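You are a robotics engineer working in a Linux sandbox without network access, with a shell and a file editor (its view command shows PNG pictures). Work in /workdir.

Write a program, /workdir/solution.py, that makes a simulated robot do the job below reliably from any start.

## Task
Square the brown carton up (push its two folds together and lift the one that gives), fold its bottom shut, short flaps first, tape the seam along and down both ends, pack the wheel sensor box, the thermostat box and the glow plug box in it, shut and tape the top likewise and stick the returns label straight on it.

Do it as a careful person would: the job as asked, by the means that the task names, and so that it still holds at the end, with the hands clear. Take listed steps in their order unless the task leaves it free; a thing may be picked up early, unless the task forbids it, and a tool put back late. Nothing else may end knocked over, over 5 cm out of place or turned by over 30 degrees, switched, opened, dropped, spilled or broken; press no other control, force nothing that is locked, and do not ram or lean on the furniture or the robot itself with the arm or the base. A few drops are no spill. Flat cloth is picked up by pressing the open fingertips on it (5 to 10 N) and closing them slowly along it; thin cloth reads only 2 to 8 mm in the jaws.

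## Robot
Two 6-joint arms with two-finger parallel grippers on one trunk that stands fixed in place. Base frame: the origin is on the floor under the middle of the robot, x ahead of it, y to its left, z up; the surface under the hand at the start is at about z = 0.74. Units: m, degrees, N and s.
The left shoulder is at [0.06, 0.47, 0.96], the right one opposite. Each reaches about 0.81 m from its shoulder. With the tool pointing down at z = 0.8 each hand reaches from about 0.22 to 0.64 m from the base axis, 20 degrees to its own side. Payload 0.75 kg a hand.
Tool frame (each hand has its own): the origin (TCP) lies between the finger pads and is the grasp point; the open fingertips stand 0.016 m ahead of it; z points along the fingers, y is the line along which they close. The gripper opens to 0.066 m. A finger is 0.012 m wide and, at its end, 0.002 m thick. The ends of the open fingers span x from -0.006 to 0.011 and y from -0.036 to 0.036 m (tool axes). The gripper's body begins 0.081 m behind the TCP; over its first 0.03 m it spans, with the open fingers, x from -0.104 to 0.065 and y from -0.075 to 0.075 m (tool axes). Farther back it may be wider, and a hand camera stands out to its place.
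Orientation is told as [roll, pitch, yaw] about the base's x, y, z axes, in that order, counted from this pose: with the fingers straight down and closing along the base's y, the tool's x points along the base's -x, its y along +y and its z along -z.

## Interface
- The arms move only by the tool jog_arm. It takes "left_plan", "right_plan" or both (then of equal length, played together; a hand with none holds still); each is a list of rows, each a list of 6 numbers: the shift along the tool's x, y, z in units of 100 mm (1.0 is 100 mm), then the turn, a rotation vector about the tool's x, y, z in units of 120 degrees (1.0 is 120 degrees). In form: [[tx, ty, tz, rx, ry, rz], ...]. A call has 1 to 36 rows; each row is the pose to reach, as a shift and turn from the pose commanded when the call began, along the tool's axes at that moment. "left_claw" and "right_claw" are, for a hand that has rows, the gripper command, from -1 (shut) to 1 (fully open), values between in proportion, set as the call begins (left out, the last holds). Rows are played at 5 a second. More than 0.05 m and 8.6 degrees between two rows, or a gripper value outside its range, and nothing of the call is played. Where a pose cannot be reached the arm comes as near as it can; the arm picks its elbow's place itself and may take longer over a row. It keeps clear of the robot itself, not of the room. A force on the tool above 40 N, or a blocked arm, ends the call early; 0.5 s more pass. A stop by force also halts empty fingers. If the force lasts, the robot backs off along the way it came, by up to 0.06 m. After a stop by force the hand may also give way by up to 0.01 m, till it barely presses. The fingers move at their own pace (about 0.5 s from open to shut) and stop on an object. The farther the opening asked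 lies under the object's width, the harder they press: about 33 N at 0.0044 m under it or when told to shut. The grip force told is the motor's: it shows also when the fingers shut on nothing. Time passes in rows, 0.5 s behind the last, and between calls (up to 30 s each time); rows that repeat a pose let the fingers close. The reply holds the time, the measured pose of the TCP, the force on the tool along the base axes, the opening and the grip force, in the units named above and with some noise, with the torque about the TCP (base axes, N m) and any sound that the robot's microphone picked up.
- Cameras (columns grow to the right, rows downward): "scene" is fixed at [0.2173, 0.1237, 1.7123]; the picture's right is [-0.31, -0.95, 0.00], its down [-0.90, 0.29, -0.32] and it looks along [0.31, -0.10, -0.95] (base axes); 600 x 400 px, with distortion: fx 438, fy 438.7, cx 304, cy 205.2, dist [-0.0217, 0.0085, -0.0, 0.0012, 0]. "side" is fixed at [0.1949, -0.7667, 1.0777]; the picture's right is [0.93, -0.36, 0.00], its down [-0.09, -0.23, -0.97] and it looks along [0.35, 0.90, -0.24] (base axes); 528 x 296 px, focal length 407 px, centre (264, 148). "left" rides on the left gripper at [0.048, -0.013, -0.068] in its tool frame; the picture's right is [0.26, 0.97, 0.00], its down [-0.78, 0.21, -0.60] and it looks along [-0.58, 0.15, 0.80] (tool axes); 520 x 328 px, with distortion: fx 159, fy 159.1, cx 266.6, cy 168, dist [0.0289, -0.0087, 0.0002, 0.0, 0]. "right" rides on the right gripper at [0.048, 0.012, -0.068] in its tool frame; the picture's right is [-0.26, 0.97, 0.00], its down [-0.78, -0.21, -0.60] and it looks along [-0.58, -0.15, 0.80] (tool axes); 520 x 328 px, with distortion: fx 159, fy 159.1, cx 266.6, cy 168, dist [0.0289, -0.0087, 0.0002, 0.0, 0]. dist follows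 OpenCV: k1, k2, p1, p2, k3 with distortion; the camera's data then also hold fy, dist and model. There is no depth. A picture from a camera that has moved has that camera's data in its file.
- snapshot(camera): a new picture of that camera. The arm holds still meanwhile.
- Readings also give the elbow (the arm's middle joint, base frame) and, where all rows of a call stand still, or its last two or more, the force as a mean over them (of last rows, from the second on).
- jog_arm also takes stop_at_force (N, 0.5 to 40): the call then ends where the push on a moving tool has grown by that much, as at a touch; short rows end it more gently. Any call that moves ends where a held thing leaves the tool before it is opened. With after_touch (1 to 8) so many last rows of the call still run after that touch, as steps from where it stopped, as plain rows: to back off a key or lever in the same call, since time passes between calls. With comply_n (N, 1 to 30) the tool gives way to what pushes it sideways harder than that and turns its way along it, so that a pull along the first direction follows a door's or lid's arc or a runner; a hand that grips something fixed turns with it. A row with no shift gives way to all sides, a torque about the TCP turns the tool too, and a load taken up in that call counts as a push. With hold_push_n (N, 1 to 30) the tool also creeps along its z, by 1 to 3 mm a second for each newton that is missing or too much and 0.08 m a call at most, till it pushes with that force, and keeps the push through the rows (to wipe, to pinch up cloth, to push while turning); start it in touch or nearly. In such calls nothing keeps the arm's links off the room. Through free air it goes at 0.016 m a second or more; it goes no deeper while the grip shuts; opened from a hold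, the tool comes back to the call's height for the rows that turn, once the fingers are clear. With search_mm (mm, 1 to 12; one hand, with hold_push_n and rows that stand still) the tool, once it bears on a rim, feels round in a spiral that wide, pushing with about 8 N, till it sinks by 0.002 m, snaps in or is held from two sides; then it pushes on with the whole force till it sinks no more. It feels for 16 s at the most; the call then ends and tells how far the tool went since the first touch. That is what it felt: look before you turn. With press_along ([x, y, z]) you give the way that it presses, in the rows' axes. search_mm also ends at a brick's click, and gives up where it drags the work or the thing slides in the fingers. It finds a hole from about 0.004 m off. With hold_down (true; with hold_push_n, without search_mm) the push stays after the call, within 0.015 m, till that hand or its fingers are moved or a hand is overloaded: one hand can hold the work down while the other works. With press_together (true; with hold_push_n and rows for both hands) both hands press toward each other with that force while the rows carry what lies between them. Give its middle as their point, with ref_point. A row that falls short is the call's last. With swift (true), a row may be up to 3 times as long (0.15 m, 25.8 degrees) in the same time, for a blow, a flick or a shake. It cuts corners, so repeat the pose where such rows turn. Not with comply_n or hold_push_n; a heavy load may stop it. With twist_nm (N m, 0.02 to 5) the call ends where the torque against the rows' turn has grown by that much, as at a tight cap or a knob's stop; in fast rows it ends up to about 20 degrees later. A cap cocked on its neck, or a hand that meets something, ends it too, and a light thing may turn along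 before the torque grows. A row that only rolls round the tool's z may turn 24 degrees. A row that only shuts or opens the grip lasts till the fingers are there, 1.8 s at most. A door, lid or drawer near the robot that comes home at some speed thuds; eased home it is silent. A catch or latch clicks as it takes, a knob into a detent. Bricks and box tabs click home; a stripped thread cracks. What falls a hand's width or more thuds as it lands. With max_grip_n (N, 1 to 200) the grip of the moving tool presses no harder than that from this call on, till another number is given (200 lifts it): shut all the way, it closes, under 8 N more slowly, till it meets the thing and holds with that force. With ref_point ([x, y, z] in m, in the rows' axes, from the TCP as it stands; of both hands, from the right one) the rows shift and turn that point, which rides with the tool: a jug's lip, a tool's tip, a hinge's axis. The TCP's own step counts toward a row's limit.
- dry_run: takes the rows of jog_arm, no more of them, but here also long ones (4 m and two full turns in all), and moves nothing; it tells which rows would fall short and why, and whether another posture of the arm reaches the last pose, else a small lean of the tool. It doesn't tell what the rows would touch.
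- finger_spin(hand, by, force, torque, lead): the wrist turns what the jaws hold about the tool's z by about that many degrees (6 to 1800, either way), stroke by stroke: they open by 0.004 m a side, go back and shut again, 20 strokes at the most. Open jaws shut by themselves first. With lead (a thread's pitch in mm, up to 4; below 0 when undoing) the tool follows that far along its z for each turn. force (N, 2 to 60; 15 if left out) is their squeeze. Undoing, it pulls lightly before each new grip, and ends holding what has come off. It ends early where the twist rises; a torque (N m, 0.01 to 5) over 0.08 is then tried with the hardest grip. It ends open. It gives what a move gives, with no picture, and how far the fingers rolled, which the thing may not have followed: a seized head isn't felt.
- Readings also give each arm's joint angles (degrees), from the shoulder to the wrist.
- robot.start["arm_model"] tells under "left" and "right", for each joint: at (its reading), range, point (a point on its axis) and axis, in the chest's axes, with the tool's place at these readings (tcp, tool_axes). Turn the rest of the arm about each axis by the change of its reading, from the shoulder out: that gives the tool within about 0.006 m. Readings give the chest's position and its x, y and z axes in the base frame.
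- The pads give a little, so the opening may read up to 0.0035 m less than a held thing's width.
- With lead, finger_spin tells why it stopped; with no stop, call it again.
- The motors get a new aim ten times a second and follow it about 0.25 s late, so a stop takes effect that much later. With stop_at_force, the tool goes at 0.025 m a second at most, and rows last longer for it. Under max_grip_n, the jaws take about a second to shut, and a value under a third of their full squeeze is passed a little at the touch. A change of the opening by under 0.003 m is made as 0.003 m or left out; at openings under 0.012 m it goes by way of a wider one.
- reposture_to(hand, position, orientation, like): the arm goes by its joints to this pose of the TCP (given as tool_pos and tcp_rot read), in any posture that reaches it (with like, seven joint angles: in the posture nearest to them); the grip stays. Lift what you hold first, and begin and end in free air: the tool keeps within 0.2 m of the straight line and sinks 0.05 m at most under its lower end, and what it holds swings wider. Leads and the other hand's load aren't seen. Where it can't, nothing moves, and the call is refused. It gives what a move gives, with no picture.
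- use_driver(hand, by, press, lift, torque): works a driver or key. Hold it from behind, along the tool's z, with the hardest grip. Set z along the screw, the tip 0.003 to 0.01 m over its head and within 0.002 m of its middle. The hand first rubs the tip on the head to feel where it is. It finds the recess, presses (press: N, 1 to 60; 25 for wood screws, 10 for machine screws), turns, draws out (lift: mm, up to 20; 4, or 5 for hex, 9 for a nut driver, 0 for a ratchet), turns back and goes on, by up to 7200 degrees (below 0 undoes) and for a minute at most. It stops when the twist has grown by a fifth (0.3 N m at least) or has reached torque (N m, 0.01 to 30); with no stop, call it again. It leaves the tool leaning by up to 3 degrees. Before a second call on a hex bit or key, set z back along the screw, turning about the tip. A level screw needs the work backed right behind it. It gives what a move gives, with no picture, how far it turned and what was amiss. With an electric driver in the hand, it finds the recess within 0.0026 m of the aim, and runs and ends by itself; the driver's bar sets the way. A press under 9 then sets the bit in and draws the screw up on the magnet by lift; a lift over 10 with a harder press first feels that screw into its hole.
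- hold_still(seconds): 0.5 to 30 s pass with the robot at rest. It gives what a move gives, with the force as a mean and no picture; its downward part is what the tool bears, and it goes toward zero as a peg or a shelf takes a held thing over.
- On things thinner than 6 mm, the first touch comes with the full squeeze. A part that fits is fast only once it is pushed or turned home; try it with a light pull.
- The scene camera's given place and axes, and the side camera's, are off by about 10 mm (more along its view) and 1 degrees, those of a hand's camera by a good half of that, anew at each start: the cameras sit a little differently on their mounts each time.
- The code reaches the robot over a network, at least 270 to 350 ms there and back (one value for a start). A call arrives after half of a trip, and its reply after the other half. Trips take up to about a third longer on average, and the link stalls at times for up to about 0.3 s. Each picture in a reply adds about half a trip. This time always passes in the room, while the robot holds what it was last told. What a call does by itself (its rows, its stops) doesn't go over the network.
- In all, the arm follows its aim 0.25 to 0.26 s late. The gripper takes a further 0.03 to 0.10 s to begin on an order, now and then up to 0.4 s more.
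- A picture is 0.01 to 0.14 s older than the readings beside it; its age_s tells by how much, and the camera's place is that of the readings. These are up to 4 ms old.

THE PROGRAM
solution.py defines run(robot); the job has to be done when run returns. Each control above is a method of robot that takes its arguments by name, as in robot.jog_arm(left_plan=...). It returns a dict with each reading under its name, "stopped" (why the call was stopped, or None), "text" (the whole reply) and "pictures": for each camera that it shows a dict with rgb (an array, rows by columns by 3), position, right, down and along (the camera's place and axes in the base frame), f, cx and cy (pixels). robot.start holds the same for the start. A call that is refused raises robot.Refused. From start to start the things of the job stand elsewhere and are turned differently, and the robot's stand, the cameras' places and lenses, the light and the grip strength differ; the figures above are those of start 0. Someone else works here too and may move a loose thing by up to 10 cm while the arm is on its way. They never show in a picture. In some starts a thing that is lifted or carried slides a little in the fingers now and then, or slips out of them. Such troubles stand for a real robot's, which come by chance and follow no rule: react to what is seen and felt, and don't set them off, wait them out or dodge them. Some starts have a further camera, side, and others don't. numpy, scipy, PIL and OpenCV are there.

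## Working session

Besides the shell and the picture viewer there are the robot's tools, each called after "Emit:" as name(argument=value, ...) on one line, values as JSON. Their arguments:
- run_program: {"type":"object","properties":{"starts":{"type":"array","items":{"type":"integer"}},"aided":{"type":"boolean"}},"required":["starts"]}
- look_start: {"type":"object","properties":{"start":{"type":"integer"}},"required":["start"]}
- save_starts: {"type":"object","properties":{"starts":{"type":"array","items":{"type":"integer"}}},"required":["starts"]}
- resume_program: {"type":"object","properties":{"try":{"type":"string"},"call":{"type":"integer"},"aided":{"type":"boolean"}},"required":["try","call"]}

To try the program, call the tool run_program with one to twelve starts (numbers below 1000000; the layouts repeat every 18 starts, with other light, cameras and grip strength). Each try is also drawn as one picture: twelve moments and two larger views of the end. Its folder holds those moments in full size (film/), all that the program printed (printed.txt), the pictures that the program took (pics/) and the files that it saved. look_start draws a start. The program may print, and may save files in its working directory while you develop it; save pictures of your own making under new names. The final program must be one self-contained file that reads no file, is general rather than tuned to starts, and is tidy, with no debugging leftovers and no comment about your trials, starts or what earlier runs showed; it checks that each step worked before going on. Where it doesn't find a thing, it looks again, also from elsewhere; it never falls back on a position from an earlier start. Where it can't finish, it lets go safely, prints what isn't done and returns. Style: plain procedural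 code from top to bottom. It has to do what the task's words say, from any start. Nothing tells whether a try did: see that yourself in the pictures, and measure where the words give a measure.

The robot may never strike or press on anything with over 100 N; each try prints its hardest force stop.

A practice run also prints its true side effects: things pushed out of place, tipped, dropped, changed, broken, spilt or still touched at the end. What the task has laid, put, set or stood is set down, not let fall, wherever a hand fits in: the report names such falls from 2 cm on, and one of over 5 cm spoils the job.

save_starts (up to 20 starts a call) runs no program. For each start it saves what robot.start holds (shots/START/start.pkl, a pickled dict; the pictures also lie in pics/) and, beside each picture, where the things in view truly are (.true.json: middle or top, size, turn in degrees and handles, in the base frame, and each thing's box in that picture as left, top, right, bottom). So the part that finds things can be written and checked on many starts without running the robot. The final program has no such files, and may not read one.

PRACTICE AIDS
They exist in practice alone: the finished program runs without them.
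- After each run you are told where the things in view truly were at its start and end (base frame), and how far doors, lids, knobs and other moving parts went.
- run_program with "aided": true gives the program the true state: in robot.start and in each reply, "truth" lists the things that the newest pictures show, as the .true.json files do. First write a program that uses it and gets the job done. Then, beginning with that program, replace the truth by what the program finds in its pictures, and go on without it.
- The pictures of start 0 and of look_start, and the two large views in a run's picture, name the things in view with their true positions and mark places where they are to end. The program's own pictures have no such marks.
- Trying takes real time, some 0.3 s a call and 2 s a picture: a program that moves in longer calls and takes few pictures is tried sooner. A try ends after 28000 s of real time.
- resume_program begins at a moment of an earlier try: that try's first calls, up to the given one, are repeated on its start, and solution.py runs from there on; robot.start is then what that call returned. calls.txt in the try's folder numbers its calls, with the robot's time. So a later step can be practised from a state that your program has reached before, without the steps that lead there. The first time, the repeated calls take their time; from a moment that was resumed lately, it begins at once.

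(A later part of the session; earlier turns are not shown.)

```bash
cd /workdir; cat src/6_seal.py
```

```text
# ---------------------------------------------------------------- folding and taping

GUN_GRIP = vec(0.182, 0.033, 0.007), spin(Z, 180)
# How far the roller runs down each end wall: on the top, not onto the bottom's strip, where the tape would tear.
TAIL = 0.047
# From this angle on, a short flap lies low enough for the long ones to be folded over it.
LEVEL = 84


def at_carton(spot, axes, x=0.0):
    """The tool pose with the fingertips at a spot, all in the carton's level axes."""
    return compose(level_frame(things["carton"].state), tip_at(spot, axes, x))


def fingertips(hand):
    """Where a hand's fingertips are, in the carton's level axes."""
    position, axes = compose(inverse(level_frame(things["carton"].state)), actual(hand))
    return position + axes @ vec(0.006, 0, 0.016)


def beside_flap(hinge, angle, radius, gap):
    """A spot outside a flap that is folded in by an angle."""
    out = unit(hinge * [1, 1, 0])
    return hinge + (Z * cos(angle) - out * sin(angle)) * radius + (out * cos(angle) + Z * sin(angle)) * gap


def fold_short_flaps():
    """Fold both short flaps far in and hold them there, so that they spring back only to level."""
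    def push(hand, angle, gap=0.002):
        spot = beside_flap(vec(0, END * SIDE[hand], SHORT_HINGE), angle, np.interp(angle, (90, 135), (0.06, 0.04)), gap)
        axes = pointing(-90 if hand == "left" else 60, np.interp(angle, (0, 90, 150), (55, 60, 75)))
        return at_carton(spot + X * 0.015 * (hand == "right"), axes, np.interp(angle, (30, 60), (-0.006, 0.006)))

    def plan():
        return {hand: [push(hand, 0, 0.03)] + [push(hand, angle) for angle in range(0, 161, 5)] for hand in SIDE}

    seek("carton")
    to_work()
    move(approach("carton", plan, 0, BOXES))
    call("hold_still", seconds=12)
    move({hand: [push(hand, angle) for angle in range(150, 49, -10)] + [push(hand, 40, 0.06)] for hand in SIDE}, free=True)
    state, flaps = things["carton"].state, upper_flaps()[:2]
    state[flaps] = 93
    scan_flaps(look("carton", SIDE), flaps)
    # A box that cannot be centred keeps a flap from being folded far enough; a long flap has to trap that one.
    if state[flaps].min() < (65 if job.placed and job.failures else LEVEL):
        raise Trouble("a short flap springs up again")


def trap_short_flap(folding_ways):
    """Pin down the short flap that springs up, while the other hand bends its long flap over it."""
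    def plan():
        axes, way = pointing(-90 * SIDE[pinning] - 10, 45), folding_ways()[folding]
        return {pinning: [at_carton(vec(0.026, 0.08, 0) * SIDE[pinning] + Z * (LID + z), axes, 0.006) for z in (0.04, -0.012)],
                folding: way + [shifted(way[-1], Z * 0.075)]}

    state, flaps = things["carton"].state, upper_flaps()
    pinning, folding = sorted(SIDE, key=dict(zip(SIDE, state[flaps])).get)
    set_jaws([pinning], 0)
    ways = approach("carton", plan, None)
    move({pinning: ways[pinning]}, step=0.008)
    move({folding: ways[folding]}, free=True)
    move({pinning: ways[pinning][0]}, free=True)
    state[flaps] = 88, 88, 52 * (folding == "left"), 52 * (folding == "right")
    scan_flaps(look("carton", SIDE), flaps[2:])


def fold_long_flaps():
    """Fold both long flaps shut, the nearer one ahead, so that the open left hand ends up holding down both."""
    def push(hand, angle, gap=0.0):
        gap += np.interp(angle, (0, 90), (0.002, -0.003))
        if hand == "left":
            spot = beside_flap(vec(FLANK, 0, LONG_HINGE), angle, 0.063, gap) + vec(-0.024, 0.07, 0)
            return at_carton(spot - X * np.interp(angle, (40, 80), (0, slide)), pointing(-90, 50), 0.006)
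        spot = beside_flap(vec(-FLANK, 0, LONG_HINGE), np.interp(angle, (0, 20, 55), (0, 20, 90)),
                           np.interp(angle, (30, 55), (0.063, 0.04)), gap + 0.004)
        return at_carton(spot + Y * 0.07, pointing(0, 45))

    def plan():
        return {hand: [shifted(push(hand, 0, 0.02), Z * 0.05), push(hand, 0, 0.02)]
                + [push(hand, angle) for angle in range(0, 91, 5)] for hand in SIDE}

    state = things["carton"].state
    # An empty carton slides a little before its unbroken creases give.
    slide = 0.012 if state[PITCH] == 180 and state[upper_flaps()[2:]].max() < 20 else 0
    set_jaws(["left"], 0.048)
    set_jaws(["right"], 0)
    if state[upper_flaps()[:2]].min() < LEVEL:
        trap_short_flap(plan)
        set_jaws(["left"], 0.048)
    move(approach("carton", plan, None))
    state[upper_flaps()] = 90
    move({"left": push("left", 90, -0.007)}, step=0.004)
    move({"right": [push("right", 90, 0.02), push("right", 20, 0.05)]}, step=0.01, free=True)
    look("carton", SIDE)
    across, _, height = fingertips("left")
    if abs(across) > 0.02 or height > LID + 0.009:
        raise Trouble("the long flaps do not lie shut under the left hand")


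def raising_path(gun, lean=0):
    """Postures that grip the lying gun and tip it up on its roller, the wrist bending in the arm's own plane."""
    start, axes = compose(gun, GUN_GRIP)
    across = unit(np.cross(Z, start - shoulder("right")))
    foot = (vec(0, 0, 0.029) - GUN_GRIP[0]) @ GUN_GRIP[1]
    way = []
    for angle in np.linspace(lean, 74, 13):
        turned = spin(across, -angle) @ axes @ spin(Z, min(35, 0.65 * angle))
        position = gun[0] + Z * (0.011 * sin(angle) - 0.029) - turned @ foot
        way.append((position - across * (across @ (position - start)), turned))
    way += [shifted(way[-1], Z * height) for height in (0.01, 0.02, 0.04, 0.06, 0.08, 0.1)]
    return postures_along("right", way, posture_near("right", way[0], vec(0, 30, 70, 0, 80, 0)))


def gun_way(gun, lean=0):
    """The way down to the lying gun's handle, with the hand leaning toward the robot."""
    position, axes = compose(gun, GUN_GRIP)
    axes = spin(gun[1][:, 0], -lean) @ axes
    return [(position - axes[:, 2] * 0.05, axes), (position, axes)]


def take_gun():
    def plan():
        return {"right": roomiest("right", [gun_way(place("gun"), lean) for lean in range(0, 41, 8)], 0.05, ["gun"])}

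    way = approach("gun", plan, 0.05)["right"]
    move({"right": way}, step=0.008)
    path = raising_path(place("gun"), norm(turn_between(way[1][1], gun_way(place("gun"))[1][1])))
    grip(["right"], 200, 0.017, 0.034)
    hold("right", "gun", 3)
    set_pose(things["gun"].state, inverse(GUN_GRIP))
    swing("right", path[:13])
    arm["right"].weight = 5
    swing("right", path[13:])
    settle("right")


def put_gun_back():
    """Lay the gun where it lay, or as near to there as the upright hand reaches."""
    homes = [shifted(things["gun"].home, -X * nearer) for nearer in np.arange(0, 0.15, 0.005)]
    home = max(homes, key=lambda home: room("right", gun_way(home), 0.05) > 0)
    path = raising_path(home)
    travel("right", path[-1])
    swing("right", path[:11:-1])
    arm["right"].weight = 3
    swing("right", path[11::-1])
    unhold("gun")
    set_pose(things["gun"].state, home)
    things["gun"].home = None
    set_jaws(["right"], 0.045)
    move({"right": meant("right", Z * 0.06)}, free=True)
    look("gun", ["right"])


def find_gun():
    """Find the gun anew. If it has slipped from the hand near its place, tip it flat and drag it back by its hub."""
    def guesses(turns):
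        return [on_bench("gun", [*state[:3], *tilt, state[YAW] + turn]) for tilt in ((180, 0), (90, 7), (0, 0)) for turn in turns]

    def stroke():
        here, there = (position + axes @ HUB for position, axes in (place("gun"), home))
        if state[PITCH]:
            return here + Z * ROLL, place("gun")[1][:, 2] * 0.07, 0
        return here + Z * 0.026, there - here, wrap(heading(home[1][:, 0]) - state[YAW])

    state, home = things["gun"].state, things["gun"].home
    seek("gun", home and guesses(range(0, 360, 60)))
    for _ in range(5 if home else 0):
        _, shift, turn = stroke()
        if norm(shift) < 0.02 and abs(turn) < 22:
            things["gun"].home = None
        elif norm(shift) < 0.15:
            drag("gun", "right", 0.01 if state[PITCH] else 0.05, stroke)
            look("gun", ["right"], guesses([0]))


def roller_pose(y, z, facing, pitch, gap=0.0, force=0.0, pry=0.0, skew=0.0, aside=0.0):
    """The tool pose that has the gun's roller at a gap from, or pressing on, a spot along the seam or under it.

    facing is the way that the carton faces there, pitch that of the handle, both about the axis across the seam.
    To press on an end wall, the hand twists further by pry, as the handle first levers the jaws apart,
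    and the gun is turned about the vertical by skew, which keeps its side plate off the wall.
    aside aims beyond the seam, as the roller shifts toward the robot when it comes to lie flat.
    """
    normal, handle = vec(0, sin(facing), cos(facing)), vec(0, cos(pitch), sin(pitch))
    roller = normal * (ROLLER + gap + 0.023 * abs(sin(skew)))
    position, axes = compose((roller, np.c_[handle, np.cross(X, handle), X]), inverse(pose_of(things["gun"].state)))
    give = normal * force * vec(0, 0.0014, 0.001)
    twist = np.cross(roller - position, normal * force) * 5 + X * pry * normal[1]
    spot = compose(level_frame(things["carton"].state), (vec(aside, y, LID + z), spin(Z, skew)))
    return compose(spot, (position - give, spin(-twist) @ axes))


def guide_roller(*stops, free=False, **aim):
    move({"right": [roller_pose(*stop, **aim) for stop in stops]}, step=0.006, turn=2.5, free=free)


def start_tape():
    """Press the tape's end on the right wall, harder if need be, till it unwinds. Give the twist that this took."""
    first = np.interp(link.now["right_finger_force"], (22, 33, 43), (17, 8, 4))
    for more in (0, 4, 8):
        guide = partial(guide_roller, skew=-more)
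        look_in_hand("gun", ("scene", "left"))
        guide((-WALL, -0.02, -90, 95, 0.02), (-WALL, -TAIL - 0.004, -90, 95, 0.015), (-WALL, -TAIL, -90, 95, 0.009), free=True)
        link.heard = ""
        guide(*[(-WALL, z, -90, 95, 0, 5, first + more) for z in (-TAIL, 0.03 - TAIL)])
        if "rip" in link.heard:
            return first + more
        guide((-WALL, 0.03 - TAIL, -90, 95, 0.02), free=True)
    raise Trouble("the tape does not take hold")


def tape_over_edge():
    """Lift the roller over the right edge and roll it toward the left hand. A twist on the wrist tells that it has caught."""
    for landing in (0.022 - WALL, 0.032 - WALL, 0.042 - WALL):
        look_in_hand("gun", ("scene", "left"))
        guide_roller((-WALL, 0, -40, 88, 0.007), (landing, 0, 0, 85, 0.006), (landing + 0.002, 0, 0, 85, 0, 15),
                     (-0.03, 0, 0, 80, 0, 15))
        if vec(*link.now["right_moment"]) @ level_frame(things["carton"].state)[1][:, 0] > -0.45:
            return
        guide_roller((0.02 - WALL, 0, 0, 85, 0, 10), (0.012 - WALL, 0, 0, 85, 0.01), free=True)
    raise Trouble("the roller catches on the edge of the flaps")


def end_tape(first):
    """Roll the tape down the left wall, harder if need be, and tip the gun till its blade cuts it.

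    The gun is skewed at least so far that the stretched arm can lift it again. The twist comes on as the roller
    sinks, since it lifts the roller toward the edge where the carton gives way.
    """
    def bearable(skew):
        pose = roller_pose(WALL, -0.019, 90, 30, 0.004, skew=skew, aside=0.008)
        return abs(gravity("right", posture_near("right", pose, arm["right"].q))[1]) < 12.7

    low, least = -TAIL - 0.006 * (things["carton"].state[PITCH] == 180), next(filter(bearable, range(5, 12)), 12)
    guide_roller((WALL, 0, 80, 60, 0.003), (WALL, -0.012, 90, 30, 0.004), skew=least, aside=0.008)
    for high, pitch, more, aside in ((-0.019, 30, 0, 0.008), (-0.026, 27, 4, 0.024), (-0.033, 24, 8, 0.004)):
        guide, pry = partial(guide_roller, skew=least + more, aside=aside), first + more
        guide((WALL, high, 90, pitch, 0.004), free=True)
        link.heard = ""
        with suppress(Bump):
            guide((WALL, high, 90, pitch, -0.005), *[(WALL, z, 90, pitch, 0, 6, pry) for z in (high - 0.007, low)])
            guide((WALL, low, 90, 34, 0, 5, pry))
        if "rip" in link.heard:
            break
        guide((WALL, low, 90, 30, 0.004), (WALL, high, 90, 30, 0.004))
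    for pitch in (43, 50, 57, 64, 71):
        if not link.heard.endswith("snap"):
            with suppress(Bump):
                guide((WALL, low, 90, pitch, 0, 5, pry))
    guide((WALL, low, 90, 60, 0.022), (WALL, 0.04, 90, 63, 0.022), (-0.02, 0.05, 90, 75), free=True)


def draw_tape():
    """Roll tape up the right end, along the seam and down the left end, and cut it there."""
    def steadying_pose(height):
        return at_carton(vec(0.07, 0.06, LID + height), pointing(-152, 48), 0.006)

    begin_way("right", [roller_pose(-WALL, 0.03, -90, 95, 0.03), roller_pose(-WALL, -TAIL, -90, 95, 0.015)])
    look("carton", ["left"])
    pry = start_tape()
    guide_roller((-WALL, 0, -90, 95, 0, 5, pry), (-WALL, 0.004, -80, 92, 0.003), free=True)
    tape_over_edge()
    move({"left": meant("left", Z * 0.03)}, free=True)
    move({"left": steadying_pose(0.02)}, jaws=0)
    move({"left": steadying_pose(-0.012)}, step=0.005)
    guide_roller((WALL, 0, 0, 78, 0, 15))
    guide_roller((WALL, 0, 45, 75), (WALL, 0, 60, 70, 0.004), free=True)
    look_in_hand("gun", ["scene"])
    end_tape(max(pry - 4.5, 2))
    move({"left": meant("left", Z * 0.04)}, free=True)


def tape_share(views, start, end, facing):
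    """The share of a line on the carton, given in its level axes, that is redder than the card to its sides."""
    middle, axes = level_frame(things["carton"].state)
    spots = np.linspace(start, end, 20)[:, None] + np.outer([-0.014, -0.01, 0.01, 0.014, -0.039, -0.035, 0.035, 0.039], X)
    points, taped = middle + spots @ axes.T, np.zeros(len(spots), bool)
    for view in views:
        lab = sample(view.lab, project(view, points))
        redness, uncovered = lab[..., 1] / (lab[..., 0] + 16), lab[..., 2] > 6
        card = redness[:, 4:][uncovered[:, 4:]]
        if card.size > 10 and (eye(view)[0] - points[0, 0]) @ axes @ facing > 0.02:
            taped |= (redness * uncovered)[:, :4].mean(axis=1) > np.median(card) + 0.15
    return taped.mean()


def seam_share(views):
    return tape_share(views, (0, 0.01 - WALL, LID), (0, WALL - 0.01, LID), Z)


def well_taped():
    """Look whether tape lies all along the seam and down both ends."""
    for hand, side in SIDE.items():
        ways = [[at_carton(vec(0, 0.155 * side, 0.05), spin(Y, -lean) @ pointing(-90 * side, dip))]
                for lean, dip in product((0, 10, 20, 30), (80, 65, 95))]
        begin_way(hand, roomiest(hand, ways, 0.066, ()), 0.066, ())
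    views = look("carton", SIDE)
    ends = [tape_share(views, (0, s * WALL, LID - 0.008), (0, s * WALL, LID - 0.035), s * Y) for s in (1, -1)]
    return min(seam_share(views), *ends) >= 0.9


def seal():
    """Shut the long flaps of the carton's upper end and tape them."""
    state, flaps = things["carton"].state, upper_flaps()[2:]
    if job.failures:
        clear_away()
        find_gun()
        guesses = np.tile(state, (3, 1))
        guesses[:, flaps] = [0], [52], [90]
        seek("carton", list(guesses))
        views = [snapshot("scene")]
        if seam_share(views) > 0.3:
            state[flaps] = 90
            if not things["gun"].home and well_taped():
                return
        else:
            state[flaps] = 40
            scan_flaps(views, flaps)
        to_work()
    fold_long_flaps()
    take_gun()
    draw_tape()
    put_gun_back()
    if not well_taped():
        raise Trouble("the tape does not lie all along the seam and down both ends")
```

```bash
cd /workdir; ls runs/171_start609 | head -50; grep -n "" runs/171_start609/log.txt | cut -c1-260 | tail -70
```

```text
calls.pkl
calls.txt
cp_t475.pkl
film
film.png
log.txt
pics
printed.txt
s382_scene.pkl
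s382_scene.png
s387_scene.pkl
s387_scene.png
s388_left.pkl
s388_left.png
s389_right.pkl
s389_right.png
s393_scene.pkl
s393_scene.png
s394_left.pkl
s394_left.png
s395_right.pkl
s395_right.png
s397_scene.pkl
s397_scene.png
s398_left.pkl
s398_left.png
s399_right.pkl
s399_right.png
s401_scene.pkl
s401_scene.png
s402_left.pkl
s402_left.png
s403_right.pkl
s403_right.png
s405_scene.pkl
s405_scene.png
s406_left.pkl
s406_left.png
s407_right.pkl
s407_right.png
s409_scene.pkl
s409_scene.png
s410_left.pkl
s410_left.png
s411_right.pkl
s411_right.png
s413_scene.pkl
s413_scene.png
s414_left.pkl
s414_left.png
1:[382] look carton s 0.83 (430,-51,792) 0 360 39 90 90/90/90/90 -1/1/-2/-1 | true (421,-54,792) 0 360 38 88 90/?/90/90 1/-1/-1/-1 2s
2:[383]   . approach:130>set_jaws:370 lF=(9,-13,3) o=0.0
3:[384]   . approach:130>travel:361>swing:183 lF=(2,-0,4) o=0.0
4:[385]   . approach:130>set_jaws:370 rF=(1,1,1) o=0.0
5:[386]   . approach:130>travel:361>swing:183 rF=(-10,-3,0) o=0.0
6:[389] look carton slr 0.79 (428,-48,792) 0 360 39 88 90/90/90/90 0/-1/-2/-1 | true (421,-54,792) 0 360 38 88 90/90/?/? 1/-1/-1/-1 2s
7:[390]   .  lF=(-2,5,4) o=0.0 rF=(-8,2,5) o=0.0
8:[391]   . 
9:[392]   .  lF=(4,-6,-2) o=0.0 rF=(-10,-5,-2) o=0.0
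10:[395] look carton slr 0.73 (429,-48,792) 0 360 39 87 90/90/90/90 93/93/-1/-2 | true (422,-54,792) 0 360 39 88 90/90/?/90 81/89/-1/-1 2s
11:[395] scan (429,-48,792) 0 360 39 87 90/90/90/90 78/90/-1/-2 | true (422,-54,792) 0 360 39 88 90/90/?/90 81/89/-1/-1
12:[396]   . fold_long_flaps:86>set_jaws:370 lF=(3,-3,-3) o=48.1
13:[399]      true  true (422,-54,792) 0 360 39 88 90/90/?/90 81/89/-1/-1 ltip=(344,56,920) rtip=(523,-141,922)
14:[400]   . fold_long_flaps:87>set_jaws:370 rF=(-10,-4,-2) o=0.0
15:[403]      true  true (422,-54,792) 0 360 39 88 90/90/?/90 81/89/-1/-1 ltip=(344,56,920) rtip=(523,-141,922)
16:[404]   . fold_long_flaps:89>trap_short_flap:59>set_jaws:370 lF=(2,-2,-3) o=0.0
17:[407]      true  true (422,-54,792) 0 360 39 88 90/90/?/90 81/89/-1/-1 ltip=(344,56,920) rtip=(523,-141,922)
18:[408]   . fold_long_flaps:89>trap_short_flap:60>approach:130>travel:361>swing:183 lF=(-6,6,2) o=0.0
19:[411]      true  true (422,-54,792) 0 360 39 88 90/?/90/90 81/89/-1/-1 ltip=(401,26,890) rtip=(523,-141,922)
20:[412]   . fold_long_flaps:89>trap_short_flap:60>approach:130>travel:361>swing:183 rF=(6,6,-2) o=0.0
21:[415]      true  true (422,-54,792) 0 360 39 88 90/90/90/90 81/89/-1/-1 ltip=(401,26,890) rtip=(401,17,1089)
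22:[416]   . fold_long_flaps:89>trap_short_flap:60>approach:130>travel:361>swing:180
23:[419]      true  true (422,-54,792) 0 360 39 88 90/90/90/90 81/89/-1/-1 ltip=(401,26,890) rtip=(442,-20,1082)
24:[420]   . fold_long_flaps:89>trap_short_flap:60>approach:130>travel:361>swing:183 rF=(3,7,-2) o=0.0
25:[423]      true  true (422,-54,792) 0 360 39 88 90/90/90/90 81/89/-1/-1 ltip=(401,26,890) rtip=(298,-65,956)
26:[426] look carton slr 0.79 (430,-47,792) 0 360 39 88 90/90/90/90 80/90/-1/-2 | true (422,-54,792) 0 360 39 88 90/90/90/90 81/89/-1/-1 2s
27:[427]   . fold_long_flaps:89>trap_short_flap:61 lF=(-7,10,17) o=0.0
28:[430]      true  true (423,-55,792) 0 360 38 88 90/90/90/90 81/89/-1/-1 ltip=(407,26,856) rtip=(297,-66,956)
29:[431]   . fold_long_flaps:89>trap_short_flap:62 rF=(0,0,-4) o=0.0
30:[434]      true  true (424,-55,792) 0 360 38 88 90/90/90/90 84/89/39/-1 ltip=(409,27,855) rtip=(346,-21,918)
31:[435]   . fold_long_flaps:89>trap_short_flap:63 lF=(0,-1,-5) o=0.0
32:[438]      true  true (424,-55,792) 0 360 38 88 90/90/90/90 84/89/38/-1 ltip=(403,29,888) rtip=(345,-21,918)
33:[441] look carton slr 0.61 (430,-48,792) 0 360 39 88 90/90/90/90 88/88/-2/51 | true (424,-55,792) 0 360 38 88 90/90/90/90 84/89/38/-1 2s
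34:[441] scan (430,-48,792) 0 360 39 88 90/90/90/90 88/88/-2/38 | true (424,-55,792) 0 360 38 88 90/90/90/90 84/89/38/-1
35:[442]   . fold_long_flaps:90>set_jaws:370 lF=(0,0,-4) o=47.6
36:[445]      true  true (424,-55,792) 0 360 38 88 90/90/90/90 84/89/38/-1 ltip=(403,30,889) rtip=(346,-21,918)
37:[446]   . fold_long_flaps:91>approach:130>travel:359>withdraw:353 lF=(6,-5,-4) o=47.6
38:[449]      true  true (424,-55,792) 0 360 38 88 90/?/90/90 84/89/38/-1 ltip=(371,59,911) rtip=(346,-21,918)
39:[450]   . fold_long_flaps:91>approach:130>travel:361>swing:183 lF=(-8,7,-2) o=47.6
40:[453]      true  true (424,-55,792) 0 360 38 88 90/?/90/90 84/89/38/-1 ltip=(454,56,958) rtip=(346,-21,918)
41:[454]   . fold_long_flaps:91>approach:130>travel:361>swing:183 rF=(3,8,-0) o=0.0
42:[457]      true  true (424,-55,792) 0 360 38 88 90/?/90/90 84/89/38/-1 ltip=(454,57,958) rtip=(301,-65,954)
43:[460] look carton slr 0.80 (431,-49,792) 0 360 39 89 90/90/90/90 88/88/-2/39 | true (424,-55,792) 0 360 38 88 90/?/90/90 84/89/38/-1 2s
44:[461]   . fold_long_flaps:91 lF=(1,6,15) o=48.4 rF=(1,0,5) o=0.0
45:[464]      true  true (390,-92,792) 0 360 47 88 90/90/90/90 89/90/87/3 ltip=(398,2,857) rtip=(349,-24,849)
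46:[465]   . fold_long_flaps:93 lF=(-1,8,19) o=48.4
47:[468]      true  true (390,-93,792) 0 360 46 88 90/90/90/90 90/90/87/3 ltip=(399,-0,858) rtip=(349,-24,848)
48:[469]   . fold_long_flaps:94 rF=(7,6,-1) o=0.0
49:[472]      true  true (387,-95,793) -1 360 45 88 90/90/90/90 84/89/10/4 ltip=(398,-1,858) rtip=(299,-70,925)
50:[475] look carton slr FAIL (431,-49,792) 0 360 39 89 90/90/90/90 90/90/90/90 | true (387,-95,793) -1 360 45 88 90/90/90/90 84/89/10/4 2s
51:[475] look carton lsr FAIL (431,-49,792) 0 360 39 89 90/90/90/90 90/90/90/90 | true (387,-95,793) -1 360 45 88 90/90/90/90 84/89/10/4 2s
52:[475] look carton rsl FAIL (431,-49,792) 0 360 39 89 90/90/90/90 90/90/90/90 | true (387,-95,793) -1 360 45 88 90/90/90/90 84/89/10/4 2s
53:[475] raised at fold_long_flaps:95>look:67
54:[475] == cp t475 t=1124
55:[478] state (431,-49,792) 0 360 39 89 90/90/90/90 90/90/90/90 | true (386,-95,793) -1 360 45 88 90/90/90/90 84/89/10/4
56:[478] Trouble while long: the carton is not seen where it should be.
```

```bash
cd /workdir; cat dev/r.py; cat src/8_job.py
```

```text
"""run harness: logs to log.txt, saves snapshots and checkpoints, compares estimates with the truth"""
exec(open('/workdir/dev/h.py').read())
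import builtins
D.trace=();D.cams=('left','right');D.names=['carton'];D.log=None;D.save=True;D.step=0;D.tag=0
def print(*a,**k):
    if D.mock: return builtins.print(*a,**k)
    if D.log is None: D.log=open('log.txt','w')
    builtins.print(f'[{D.n}]',*a,file=D.log,flush=True)
    if str(a[0]).startswith(('Trouble','Not done','The ')): builtins.print(f'[{D.n}]',*[str(x)[:130] for x in a])
def note(r):
    for t in r.get('truth') or []: D.truth[t['name']]=t
    if 'truth' in r: D.seen=[t['name'] for t in r['truth']]
def stack(tb=None): return '>'.join(f'{f.name}:{f.lineno}' for f in (traceback.extract_tb(tb) if tb else traceback.extract_stack()) if '/src/' in f.filename and f.name not in('call','follow','move','attempt','work_through','run','snapshot','begin_way'))
class Proxy:
    def __getattr__(s,name):
        if name in('start','Refused'): return getattr(D.robot,name)
        def f(**k):
            r=getattr(D.robot,name)(**k);D.n+=1
            if D.mock: return r
            if name=='snapshot':
                note(r);D.last=r.get('truth') or []
                if D.save:
                    c=k['camera'];p=r['pictures'][c];cv2.imwrite(f's{D.n:03d}_{c}.png',p['rgb'][:,:,::-1]);link.now.update(r)
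                    pickle.dump(dict(dump(),pic={k:v for k,v in p.items() if k!='rgb'},truth=r.get('truth')),open(f's{D.n:03d}_{c}.pkl','wb'))
            else:
                extra=[l[:330] for l in r['text'].split('\n') if not l.startswith(('time_s','left_','right_','chest','left joints','right joints','stops so far'))]
                pickle.dump((D.n,name,stack(),k,{a:b for a,b in r.items() if a not in('pictures','truth')}),open('calls.pkl','ab'))
                print('  .',stack(),*[f"{h[0]}F={fmt(r[h+'_contact_force'],1)} o={r[h+'_opening']*1000:.1f}" for h in SIDE if h+'_plan' in k],*extra)
                if any(t in stack() for t in D.trace):
                    T=[];link.now.update(r)
                    for c in D.cams: s.snapshot(camera=c);T+=D.last
                    print('     true',*[error_of(n,T).split('|')[-1] for n in D.names],*[f'{h[0]}tip={fmt(actual(h)[0]+actual(h)[1][:,2]*.016)}' for h in SIDE])
            return r
        return f
def error_of(name,truth):
    s=things[name].state
    if name=='carton':
        t=true_state(truth,s);return fs(s)+' | true '+fs(t)
    T={t['name']:t for t in truth};p,R=place(name)
    t=T.get({'label':'returns label','gun':'red tape gun'}.get(name,name))
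    if name=='gun': p=p+R@GUNC
    return f"{fmt(p)} {heading(R[:,0]):.0f}"+(f" | true-est {fmt(V(*t['centre'])-p)} yaw {wrap(t['yaw']-heading(R[:,0]),90):.0f} tilt {t['tilt']}" if t else '')
GUNC=V(.1402,.05,0)
_snapshot,_locate,_attempt,_lih,_scan,_best=snapshot,locate,attempt,look_in_hand,scan_flaps,best_posture
def snapshot(camera,*a):
    v=_snapshot(camera,*a);v.truth=getattr(D,'last',[]);return v
def locate(views,name,*a):
    t=time.process_time();ok=_locate(views,name,*a)
    if ok or 'keep_track' not in stack(): print('look',name,''.join(v.camera[0] for v in views),f'{agreement(views,name):.2f}' if ok else 'FAIL',error_of(name,sum((v.truth for v in views),[])),f'{time.process_time()-t:.0f}s')
    return ok
def scan_flaps(views,flaps):
    _scan(views,flaps);print('scan',error_of('carton',sum((v.truth for v in views),[])))
def look_in_hand(name,*a):
    s=things[name].state.copy();_lih(name,*a);d=things[name].state-s;print('in hand',name,fmt(d[:3]),fmt(d[3:6],1),error_of(name,D.truth.values()).split('|')[-1])
_share,_inside=tape_share,look_inside
def tape_share(views,a,b,facing):
    r=_share(views,a,b,facing);D.shares=getattr(D,'shares',[])[-2:]+[r]
    if facing[2] and len(views)>1: print('tape',D.shares)
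    return r
def look_inside(names):
    _inside(names)
    if not D.mock:
        m,a=level_frame(true_state(D.truth.values(),things['carton'].state))
        print('inside',*[fmt(in_carton(n).mean(0)[:2])+'/'+(fmt((D.truth[n]['centre']-m)@a-Z*in_carton(n).mean(0)) if n in D.truth else '') for n in names],fmt(middle_gap()) if len(names)>1 else '')
def best_posture(hand,poses,*a,**k):
    r=_best(hand,poses,*a,**k)
    if r[1]<-.004 and sys._getframe(1).f_code.co_name=='begin_way': print('NO POSTURE',hand,r[1]);why(hand,poses)
    return r
def cp(name):
    if not D.mock: pickle.dump(dump(),open(f'cp_{name}.pkl','wb'));print(f'== cp {name} t={link.now["time_s"]:.0f}')
def attempt(title,action):
    titles=[t for t,_ in STEPS]
    if title in titles and D.step!=titles.index(title): D.step=titles.index(title);cp(D.step)
    def traced():
        try: action()
        except Trouble as e:
            print('raised at',stack(e.__traceback__))
            if not D.mock:
                T=[];cp(f't{D.n}')
                for c in ['scene',*SIDE]+['side']*('side' in D.robot.start.get('pictures',{})): link.robot.snapshot(camera=c);T+=D.last
                if 'carton' in things: print('state',error_of('carton',T))
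            raise
    return _attempt(title,traced)
def begin(robot,run=None,name=None):
    D.robot=robot;link.robot=Proxy()
    if run: restore(pickle.load(open(glob.glob(f'/workdir/runs/{run}*/cp_{name}.pkl')[0],'rb')))
    else:
        link.now.update(robot.start);note(robot.start)
        for h in SIDE: settle(h)
def go(robot,run=None,first=0,last=None,tries=4):
    global TRIES
    TRIES=tries;begin(robot,run,first);D.step=first
    work_through(STEPS[first:last])
    if last: cp(last)
def at(robot,f):
    """take up the state saved with a snapshot"""
    D.robot=robot;link.robot=Proxy();restore(pickle.load(open(glob.glob(f'/workdir/runs/{f}_*.pkl')[0],'rb')));D.truth={}
def retry(robot,run,name,first,last=None):
    """go on after a trouble"""
    begin(robot,run,name);D.step=first;attempt('backing off',back_off)
    for job.failures in (1,2,3):
        if attempt(*STEPS[first]): return work_through(STEPS[first+1:last or first+1])
        attempt('backing off',back_off)
def true_gun(g,m,a):
    """roller place and the gun's z axis in the carton's level axes"""
    c=V(*g['centre']);h=V(*g['handles'][0]);from scipy.optimize import least_squares
    def axes(p): return a@spin(Z,p[0])@spin(Y,p[1])@np.c_[vec(0,cos(p[2]),sin(p[2])),vec(0,-sin(p[2]),cos(p[2])),X]
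    def res(p):
        R=axes(p);return np.r_[(R@vec(.0938,-.017,0)-(h-c))*1000,wrap(heading(R[:,0])-g['yaw']-180)*np.hypot(*R[:2,0]),np.degrees(np.arccos(-R[2,2]))-g['tilt']]
    p=least_squares(res,[0,0,60.]).x
    return (c-axes(p)@GUNC-m)@a-Z*LID,p
_guide=guide_roller
def guide_roller(*stops,**k):
    _guide(*stops,**k)
    if not D.mock and len(stops)>1 and len(stops[-1])>5:
        link.robot.snapshot(camera='scene');T={t['name']:t for t in D.last}
        if 'red tape gun' in T:
            r,p=true_gun(T['red tape gun'],*level_frame(true_state(D.last,things['carton'].state)))
            print('press',stops[-1][2],fmt(r),fmt(p,1),k,'rip' in link.heard,f"g={link.now['right_finger_force']:.0f} tq={gravity('right',arm['right'].q)[1]:.1f}")
# ---------------------------------------------------------------- the job

def turned_states(*pitches):
    state = things["carton"].state
    return [on_bench("carton", [*state[:PITCH], pitch, *state[YAW:]]) for pitch in pitches]


def stand_bottom_up():
    seek("carton", turned_states(90, 180))
    stand_up(180)


def turn_over():
    seek("carton", turned_states(180, 270, 360))
    if things["carton"].state[PITCH] == 180:
        lay_down()
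    stand_up(360)


def clear_away():
    for hand in SIDE:
        rest(hand)


TRIES = 7
STEPS = [("finding the things", survey),
         ("squaring the carton", square_up),
         ("standing it bottom up", stand_bottom_up),
         ("folding the bottom's short flaps", fold_short_flaps),
         ("shutting and taping the bottom", seal),
         ("turning the carton over", turn_over),
         *[(f"packing the {name}", partial(pack, name)) for name in BOXES],
         ("centring the boxes", centre_boxes),
         ("folding the top's short flaps", fold_short_flaps),
         ("shutting and taping the top", seal),
         ("sticking the label on", stick_label),
         ("taking the hands clear", clear_away)]


def back_off():
    """After trouble, note what the hands have lost, take the empty ones away and put the gun back."""
    call("hold_still", seconds=2)
    for name, held in things.items():
        if held.holder and name != "label" and opening(held.holder) < 0.01:
            unhold(name)
            held.state[2:YAW] = AREAS[name][0][2:YAW]
    for hand in SIDE:
        if not len(arm[hand].held):
            withdraw(hand)
    if "gun" in things and things["gun"].holder:
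        put_gun_back()


def put_back(name):
    """Set a held box or the label down where it was taken."""
    hand = things[name].holder
    pose = compose(things[name].home, inverse(pose_of(things[name].state)))
    ways = [[shifted(pose, vec(-nearer, 0, height)) for height in (0.06, 0)] for nearer in (0, 0.02, 0.04)]
    way = roomiest(hand, ways, None, ["feeder"])
    begin_way(hand, way, None, ["feeder"])
    move({hand: way}, step=0.008)
    unhold(name)
    set_jaws([hand], opening(hand) + 0.016)
    move({hand: way[0]}, free=True)


def attempt(title, action):
    """Do something, and tell whether it worked."""
    try:
        action()
    except (Trouble, link.robot.Refused) as trouble:
        print(f"Trouble while {title}: {trouble}.")
        return False
    return True


def work_through(steps):
    for index, (title, step) in enumerate(steps):
        for job.failures in range(TRIES):
            if attempt(title, step):
                break
            if not attempt("backing off", back_off):
                attempt("backing off", back_off)
        else:
            for name in [name for name in things if things[name].holder]:
                attempt(f"putting the {name} back", put_gun_back if name == "gun" else partial(put_back, name))
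            attempt("taking the hands clear", clear_away)
            print("Not done:", ", ".join(title for title, _ in steps[index:]))
            return
    print("The carton is packed, taped and labelled.")


def run(robot):
    link.robot = robot
    link.now.update(robot.start)
    for hand in SIDE:
        settle(hand)
    work_through(STEPS)
```

```bash
cd /workdir; cat src/1_things.py; sed -n 100,177p src/4_find.py; sed -n 300,423p src/2_arm.py
```

```text
# ---------------------------------------------------------------- the things
# A thing is a list of blocks in its own axes. Its state holds its place, its roll, pitch and yaw,
# and the angles of its creases. The state of a held thing counts from the tool.

LONG, WIDE, TALL, FLAP, BOARD = 0.24, 0.17, 0.101, 0.086, 0.0037
END, FLANK = (LONG + BOARD) / 2, (WIDE + BOARD) / 2
LONG_HINGE, SHORT_HINGE = TALL / 2, TALL / 2 - 0.004
WALL, LID = END + BOARD / 2, LONG_HINGE + BOARD / 2
ROLLER, ROLL, HUB = 0.012, 0.0543, vec(0.1025, 0.06, 0)
BOXES = {"wheel sensor box": ("teal", vec(0.095, 0.052, 0.036)),
         "thermostat box": ("orange", vec(0.075, 0.055, 0.04)),
         "glow plug box": ("purple", vec(0.11, 0.046, 0.028))}
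# Where a state holds what. Each end of the carton lists its two short flaps, then its two long ones.
PITCH, YAW, SHEAR = 4, 5, 6
FLAPS = {-1: [7, 8, 9, 10], 1: [11, 12, 13, 14]}

Block = namedtuple("Block", "middle half colour axes sides", defaults=(None, np.eye(3), 4))


def carton_blocks(state):
    """Eight flaps and four walls. The seam runs along y and the top faces z."""
    slant = vec(-sin(state[SHEAR]), -cos(state[SHEAR]), 0)
    sides = [(-s * slant, WIDE, s * Y * LONG / 2, SHORT_HINGE) for s in (1, -1)]
    sides += [(s * Y, LONG, s * slant * WIDE / 2, LONG_HINGE) for s in (-1, 1)]
    walls, flaps = [], []
    for along, width, inside, hinge in sides:
        axes = np.c_[along, -Z, np.cross(Z, along)]
        walls.append(Block(inside + axes[:, 2] * BOARD / 2, vec(width / 2, hinge, BOARD / 2), "brown", axes))
    for end in FLAPS:
        for wall, angle in zip(walls, state[FLAPS[end]]):
            axes = wall.axes @ spin(X, end * angle)
            middle = wall.middle + end * (Z * wall.half[1] - axes[:, 1] * FLAP / 2)
            flaps.append(Block(middle, vec(wall.half[0] - 0.0025, FLAP / 2, BOARD / 2), "brown", axes))
    return flaps + walls


def gun_blocks(_):
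    """Hub, roll, handle and roller. The roller is at the origin and the handle runs along x."""
    return [Block(HUB, vec(0.036, 0.036, 0.025), "red", sides=24),
            Block(HUB, vec(ROLL, ROLL, 0.0238), "orange", sides=24),
            Block(vec(0.2265, 0.033, 0), vec(0.065, 0.0096, 0.0155), "red"),
            Block(vec(0.003, 0.006, 0), vec(0.017, 0.02, 0.029))]


def label_blocks(_):
    return [Block(vec(0, 0, 0), vec(0.057, 0.038, 0.0002), "white")]


def feeder_blocks(_):
    return [Block(vec(0, 0, 0), vec(0.058, 0.059, 0.036), "slate")]


def leaflet_blocks(_):
    """The leaning board, from the middle of its lower edge."""
    axes = spin(Y, -60)
    return [Block(axes[:, 0] * 0.1515 + Z * 0.004, vec(0.1515, 0.2105, 0.001), "white", axes)]


def box_blocks(name, state):
    """A box; of one that lies in the carton, only its top, as its sides are in the dark there."""
    colour, size = BOXES[name]
    if state[2] - size[2] / 2 > BENCH + BOARD and not state[3:YAW].any():
        return [Block(Z * size / 2, size / 2 * (1, 1, 0.01), colour)]
    return [Block(vec(0, 0, 0), size / 2, colour)]


SHAPES = {"carton": carton_blocks, "gun": gun_blocks, "label": label_blocks, "feeder": feeder_blocks,
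          "leaflet": leaflet_blocks, **{name: partial(box_blocks, name) for name in BOXES}}


def thing(shape, *state):
    return SimpleNamespace(shape=shape, state=vec(*state), holder=None, home=None)


def pose_of(state):
    return state[:3].copy(), Rotation.from_euler("xyz", state[3:6], degrees=True).as_matrix()


def set_pose(state, pose):
    state[:6] = *pose[0], *Rotation.from_matrix(pose[1]).as_euler("xyz", degrees=True)


def resting_height(name, state):
    """How high a thing's origin is when, turned as in a state, it has its lowest corner on the bench."""
    up = pose_of(state)[1][2]
    return BENCH - min(block.middle @ up - abs(up @ block.axes) @ block.half for block in SHAPES[name](state))


def on_bench(name, state):
    state = vec(*state)
    state[2] = resting_height(name, state)
    return state


things = {}
job = SimpleNamespace(placed=[], failures=0)
        rest(hand)
    found = locate([snapshot("scene")], name, guesses, reach)
    for hand in sorted(SIDE, key=lambda hand: -SIDE[hand] * guesses[0][1]):
        for viewpoint in (0.36, 0.4, 1.05, 0, 75, 0), (0.3, 0.28, 1.12, -50, 60, 0):
            if not found:
                views = view_from(hand, viewpoint)
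                found = views and locate(views, name, guesses, reach)
        rest(hand)
    if not found:
        raise Trouble(f"the {name} is not found")


def seek(name, guesses=None):
    """Find a thing anew while both hands are free."""
    guesses = guesses or [things[name].state.copy()]
    try:
        look(name, guesses=guesses)
    except Trouble:
        middle, reach = AREAS[name]
        if name in BOXES:
            hunt(name, [np.r_[middle[:2], guess[2:]] for guess in guesses], reach)
        else:
            hunt(name, guesses, (0.18, 0.18, 50))


def approach(name, plan, jaws, touching=()):
    """Bring hands to the ways that a plan gives for a thing, and follow the thing if it moved meanwhile."""
    for _ in range(4):
        before, was = plan(), place(name)
        for hand, way in before.items():
            begin_way(hand, way, jaws, (name, *touching))
        look(name, before)
        ways = plan()
        if all(alike(ways[hand][0], way[0]) for hand, way in before.items()):
            return ways
        if alike(was, place(name), 0.25):
            return before
    raise Trouble(f"the {name} does not stay in its place")


def survey():
    """Find all things, and find the errors of the cameras and joints from many views of them."""
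    things.clear()
    for hand in SIDE:
        rest(hand)
    views = [snapshot("scene")]
    for name, (guess, reach) in AREAS.items():
        things[name] = thing(SHAPES[name], *guess)
        if not locate(views, name, [guess], reach):
            hunt(name, [guess], reach)
    for hand in SIDE:
        views += [view for viewpoint in VIEWPOINTS for view in view_from(hand, viewpoint)]
        rest(hand)
    errors = [(arm[hand].fix, [0.4, 0.4, 0.4, 3, 3, 3, 6, 6, 6, 0.5, 0.5, 0.5]) for hand in SIDE]
    places = [(found.state, [0.03, 0.03, 0, 0, 0, 3]) for found in things.values()]
    fit(views, list(things), errors + places + [(scene_fix, [12, 12, 20, 1, 1, 1])], (30, 30, 20, 20, 12, 8, 4, 3, 2, 2))
    if min(agreement(views, name) for name in things) < SURE:
        raise Trouble("the cameras do not agree on where the things are")
    place_feeder()


def place_feeder():
    position, axes = place("label")
    things["feeder"] = thing(feeder_blocks, *position + axes @ vec(0.026, 0, -0.038), 0, 0, heading(axes[:, 0]))


def look_in_hand(name, cameras=()):
    """See how a held thing sits between the fingers, in which it may have slid."""
    state, before, found = things[name].state, things[name].state.copy(), []
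    views = [snapshot(things[name].holder, 2), *map(snapshot, cameras)]
    for slide, tilt in product((0, -0.015, 0.015), (0, -10, 10)):
        set_pose(state, compose((X * slide, spin(Y, tilt)), pose_of(before)))
        fit(views, [name], [(state, [0.01, 0.002 if name in BOXES else 0.0005, 0.015, 0.5, 5, 0.5])], (16, 12, 8, 4, 3))
        found.append((np.mean([agreement([view], name) for view in views]), state.copy()))
    score, state[:] = max(found, key=lambda pair: pair[0] - 5 * norm(pair[1][:3] - before[:3]))
    if score < 0.25:
        state[:] = before
        raise Trouble(f"the {name} is not seen in the hand")


def route(hand, start, end):
    """Postures through which an arm gets from start to end clear of everything: two trees grow till they meet."""
    least = np.minimum(0.02, gaps(hand, np.array([start, end])).min(axis=0) - 0.002)

    def clear(a, b):
        return (gaps(hand, between_postures(a, b, 2.5)) > least).all()

    def nearest(tree, q):
        return min(tree, key=lambda branch: norm((branch[-1] - q) * LEVERS))

    def cut_corners(path):
        path = np.vstack([path[0], *[np.linspace(a, b, 6)[1:] for a, b in zip(path, path[1:])]])
        kept = [0]
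        while kept[-1] < len(path) - 1:
            ahead = (k for k in range(len(path) - 1, kept[-1], -1) if clear(path[kept[-1]], path[k]))
            kept.append(next((k for k in ahead if abs(path[k][4]) > 12 or k == len(path) - 1), kept[-1] // 5 * 5 + 5))
        return path[kept]

    if clear(start, end):
        return [start, end]
    dice, trees, found = np.random.default_rng(int(link.now["time_s"])), ([[start]], [[end]]), []
    for count in range(2400):
        own, other = trees[count % 2], trees[1 - count % 2]
        aim = start + dice.uniform(-0.3, 1.3, 1).clip(0, 1) * (end - start)
        aim += dice.normal([0, -8, -3, 0, 0, 0], 12) * dice.uniform(1, 1.5 + count / 300)
        branch = nearest(own, aim)
        via = branch[-1] + (aim - branch[-1]) * min(1, dice.choice((8, 20, 60)) / norm(aim - branch[-1]))
        via = via.clip(LOW + [8, 8, 23, 8, 8, 8], HIGH - 6)
        if max(via[4] * np.sign([start[4], end[4]])) > 12 and clear(branch[-1], via):
            own.append(branch + [via])
            if clear(via, nearest(other, via)[-1]):
                found.append(cut_corners(cut_corners(nearest(trees[1], via) + nearest(trees[0], via)[::-1])[::-1]))
        if len(found) > 8 - count / 50 and found:
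            return min(found, key=lambda path: norm(np.diff(path, axis=0) * LEVERS, axis=1).sum())
    raise Trouble(f"the {hand} arm finds no clear way")


def withdraw(hand):
    """Take a hand that is close to something straight away from it."""
    position, axes = meant(hand)
    now = gaps(hand, meant_joints(hand)[None])[0]
    if now.min() > 0.015:
        return
    found = []
    for direction in (Z, -axes[:, 2], Z - axes[:, 2], *(spin(Z, np.arange(0, 360, 45)) @ vec(1, 0, 0.5))):
        way = [(position + unit(direction) * far, axes) for far in (0.005, 0.01, 0.02, 0.035, 0.05)]
        if postures(hand, way[-1]):
            path = postures_along(hand, way, meant_joints(hand))
            after = gaps(hand, path)
            worse = np.minimum(after - np.minimum(now, 0.005), 0).min()
            found.append((((path > LOW + 3) & (path < HIGH - 3)).all(), after[-1].min() + 5 * worse, way[-1]))
    move({hand: max(found, key=lambda option: option[:2])[2]}, step=0.008, free=True)


def travel(hand, end):
    """Bring an arm through free air to a posture, more slowly with a load."""
    if abs(meant_joints(hand) - end).max() > 10:
        withdraw(hand)
    stops = route(hand, meant_joints(hand), end)
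    swing(hand, np.vstack([between_postures(a, b, 45 / (5 + arm[hand].weight)) for a, b in zip(stops, stops[1:])]))
    settle(hand)
    if abs(meant_joints(hand) - end).max() > 45:
        raise Trouble(f"the {hand} arm took another posture")


def set_jaws(hands, width, pause=3, **options):
    """Move the jaws alone, a second time if the jolt of their touch ends the call."""
    try:
        move({hand: meant(hand) for hand in hands}, jaws=width, pause=pause, **options)
    except Bump:
        move({hand: meant(hand) for hand in hands}, jaws=width, pause=pause, **options)


def grip(hands, force, least, most):
    """Shut the jaws, and open them again unless they stop on something of the expected width."""
    before = min(map(opening, hands))
    with suppress(Trouble):
        set_jaws(hands, 0, pause=9, max_grip_n=force)
        if all(least <= opening(hand) <= most for hand in hands):
            return
    set_jaws(hands, before)
    raise Trouble("the jaws get no proper grip")


def begin_way(hand, poses, jaws=None, touching=("carton",)):
    """Bring a hand to the first of some poses, in a posture that serves for them all."""
    end, space = best_posture(hand, poses, jaws, ("bench", *touching, *SIDE))
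    if space < -0.004:
        raise Trouble(f"the {hand} hand has no room or reach for its work")
    if jaws is not None and abs(jaws - opening(hand)) > 0.003:
        withdraw(hand)
        set_jaws([hand], jaws, pause=2, max_grip_n=200)
    travel(hand, end)


def rest(hand):
    """Park a hand beside its shoulder, out of the scene camera's view of the bench."""
    pose = vec(0.24, 0.47 * SIDE[hand], 1.0), pointing(0, 85)
    if not alike(meant(hand), pose):
        begin_way(hand, [pose])


def hold(hand, name, weight):
    """Note that a thing now rides with a hand."""
    state = things[name].state
    things[name].home, things[name].holder, arm[hand].weight = things[name].home or pose_of(state), hand, weight
    set_pose(state, compose(inverse(actual(hand)), pose_of(state)))
    position, axes = pose_of(state)
    cover = []
    for block in things[name].shape(state):
        radius, longest = np.median(block.half), block.half.argmax()
        ends = np.linspace(-1, 1, 1 + 2 * int(block.half.max() / radius / 1.3)) * (block.half.max() - 0.8 * radius)
        cover += [np.r_[position + axes @ (block.middle + block.axes[:, longest] * end), radius * 1.1]
                  for end in sorted(ends * (len(ends) > 1), key=abs)]
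    arm[hand].held = np.array(cover)


def unhold(name):
    """Note that a thing no longer rides with its hand."""
    hand = things[name].holder
    set_pose(things[name].state, place(name))
    things[name].holder, arm[hand].weight, arm[hand].held = None, 0.0, np.zeros((0, 4))
```

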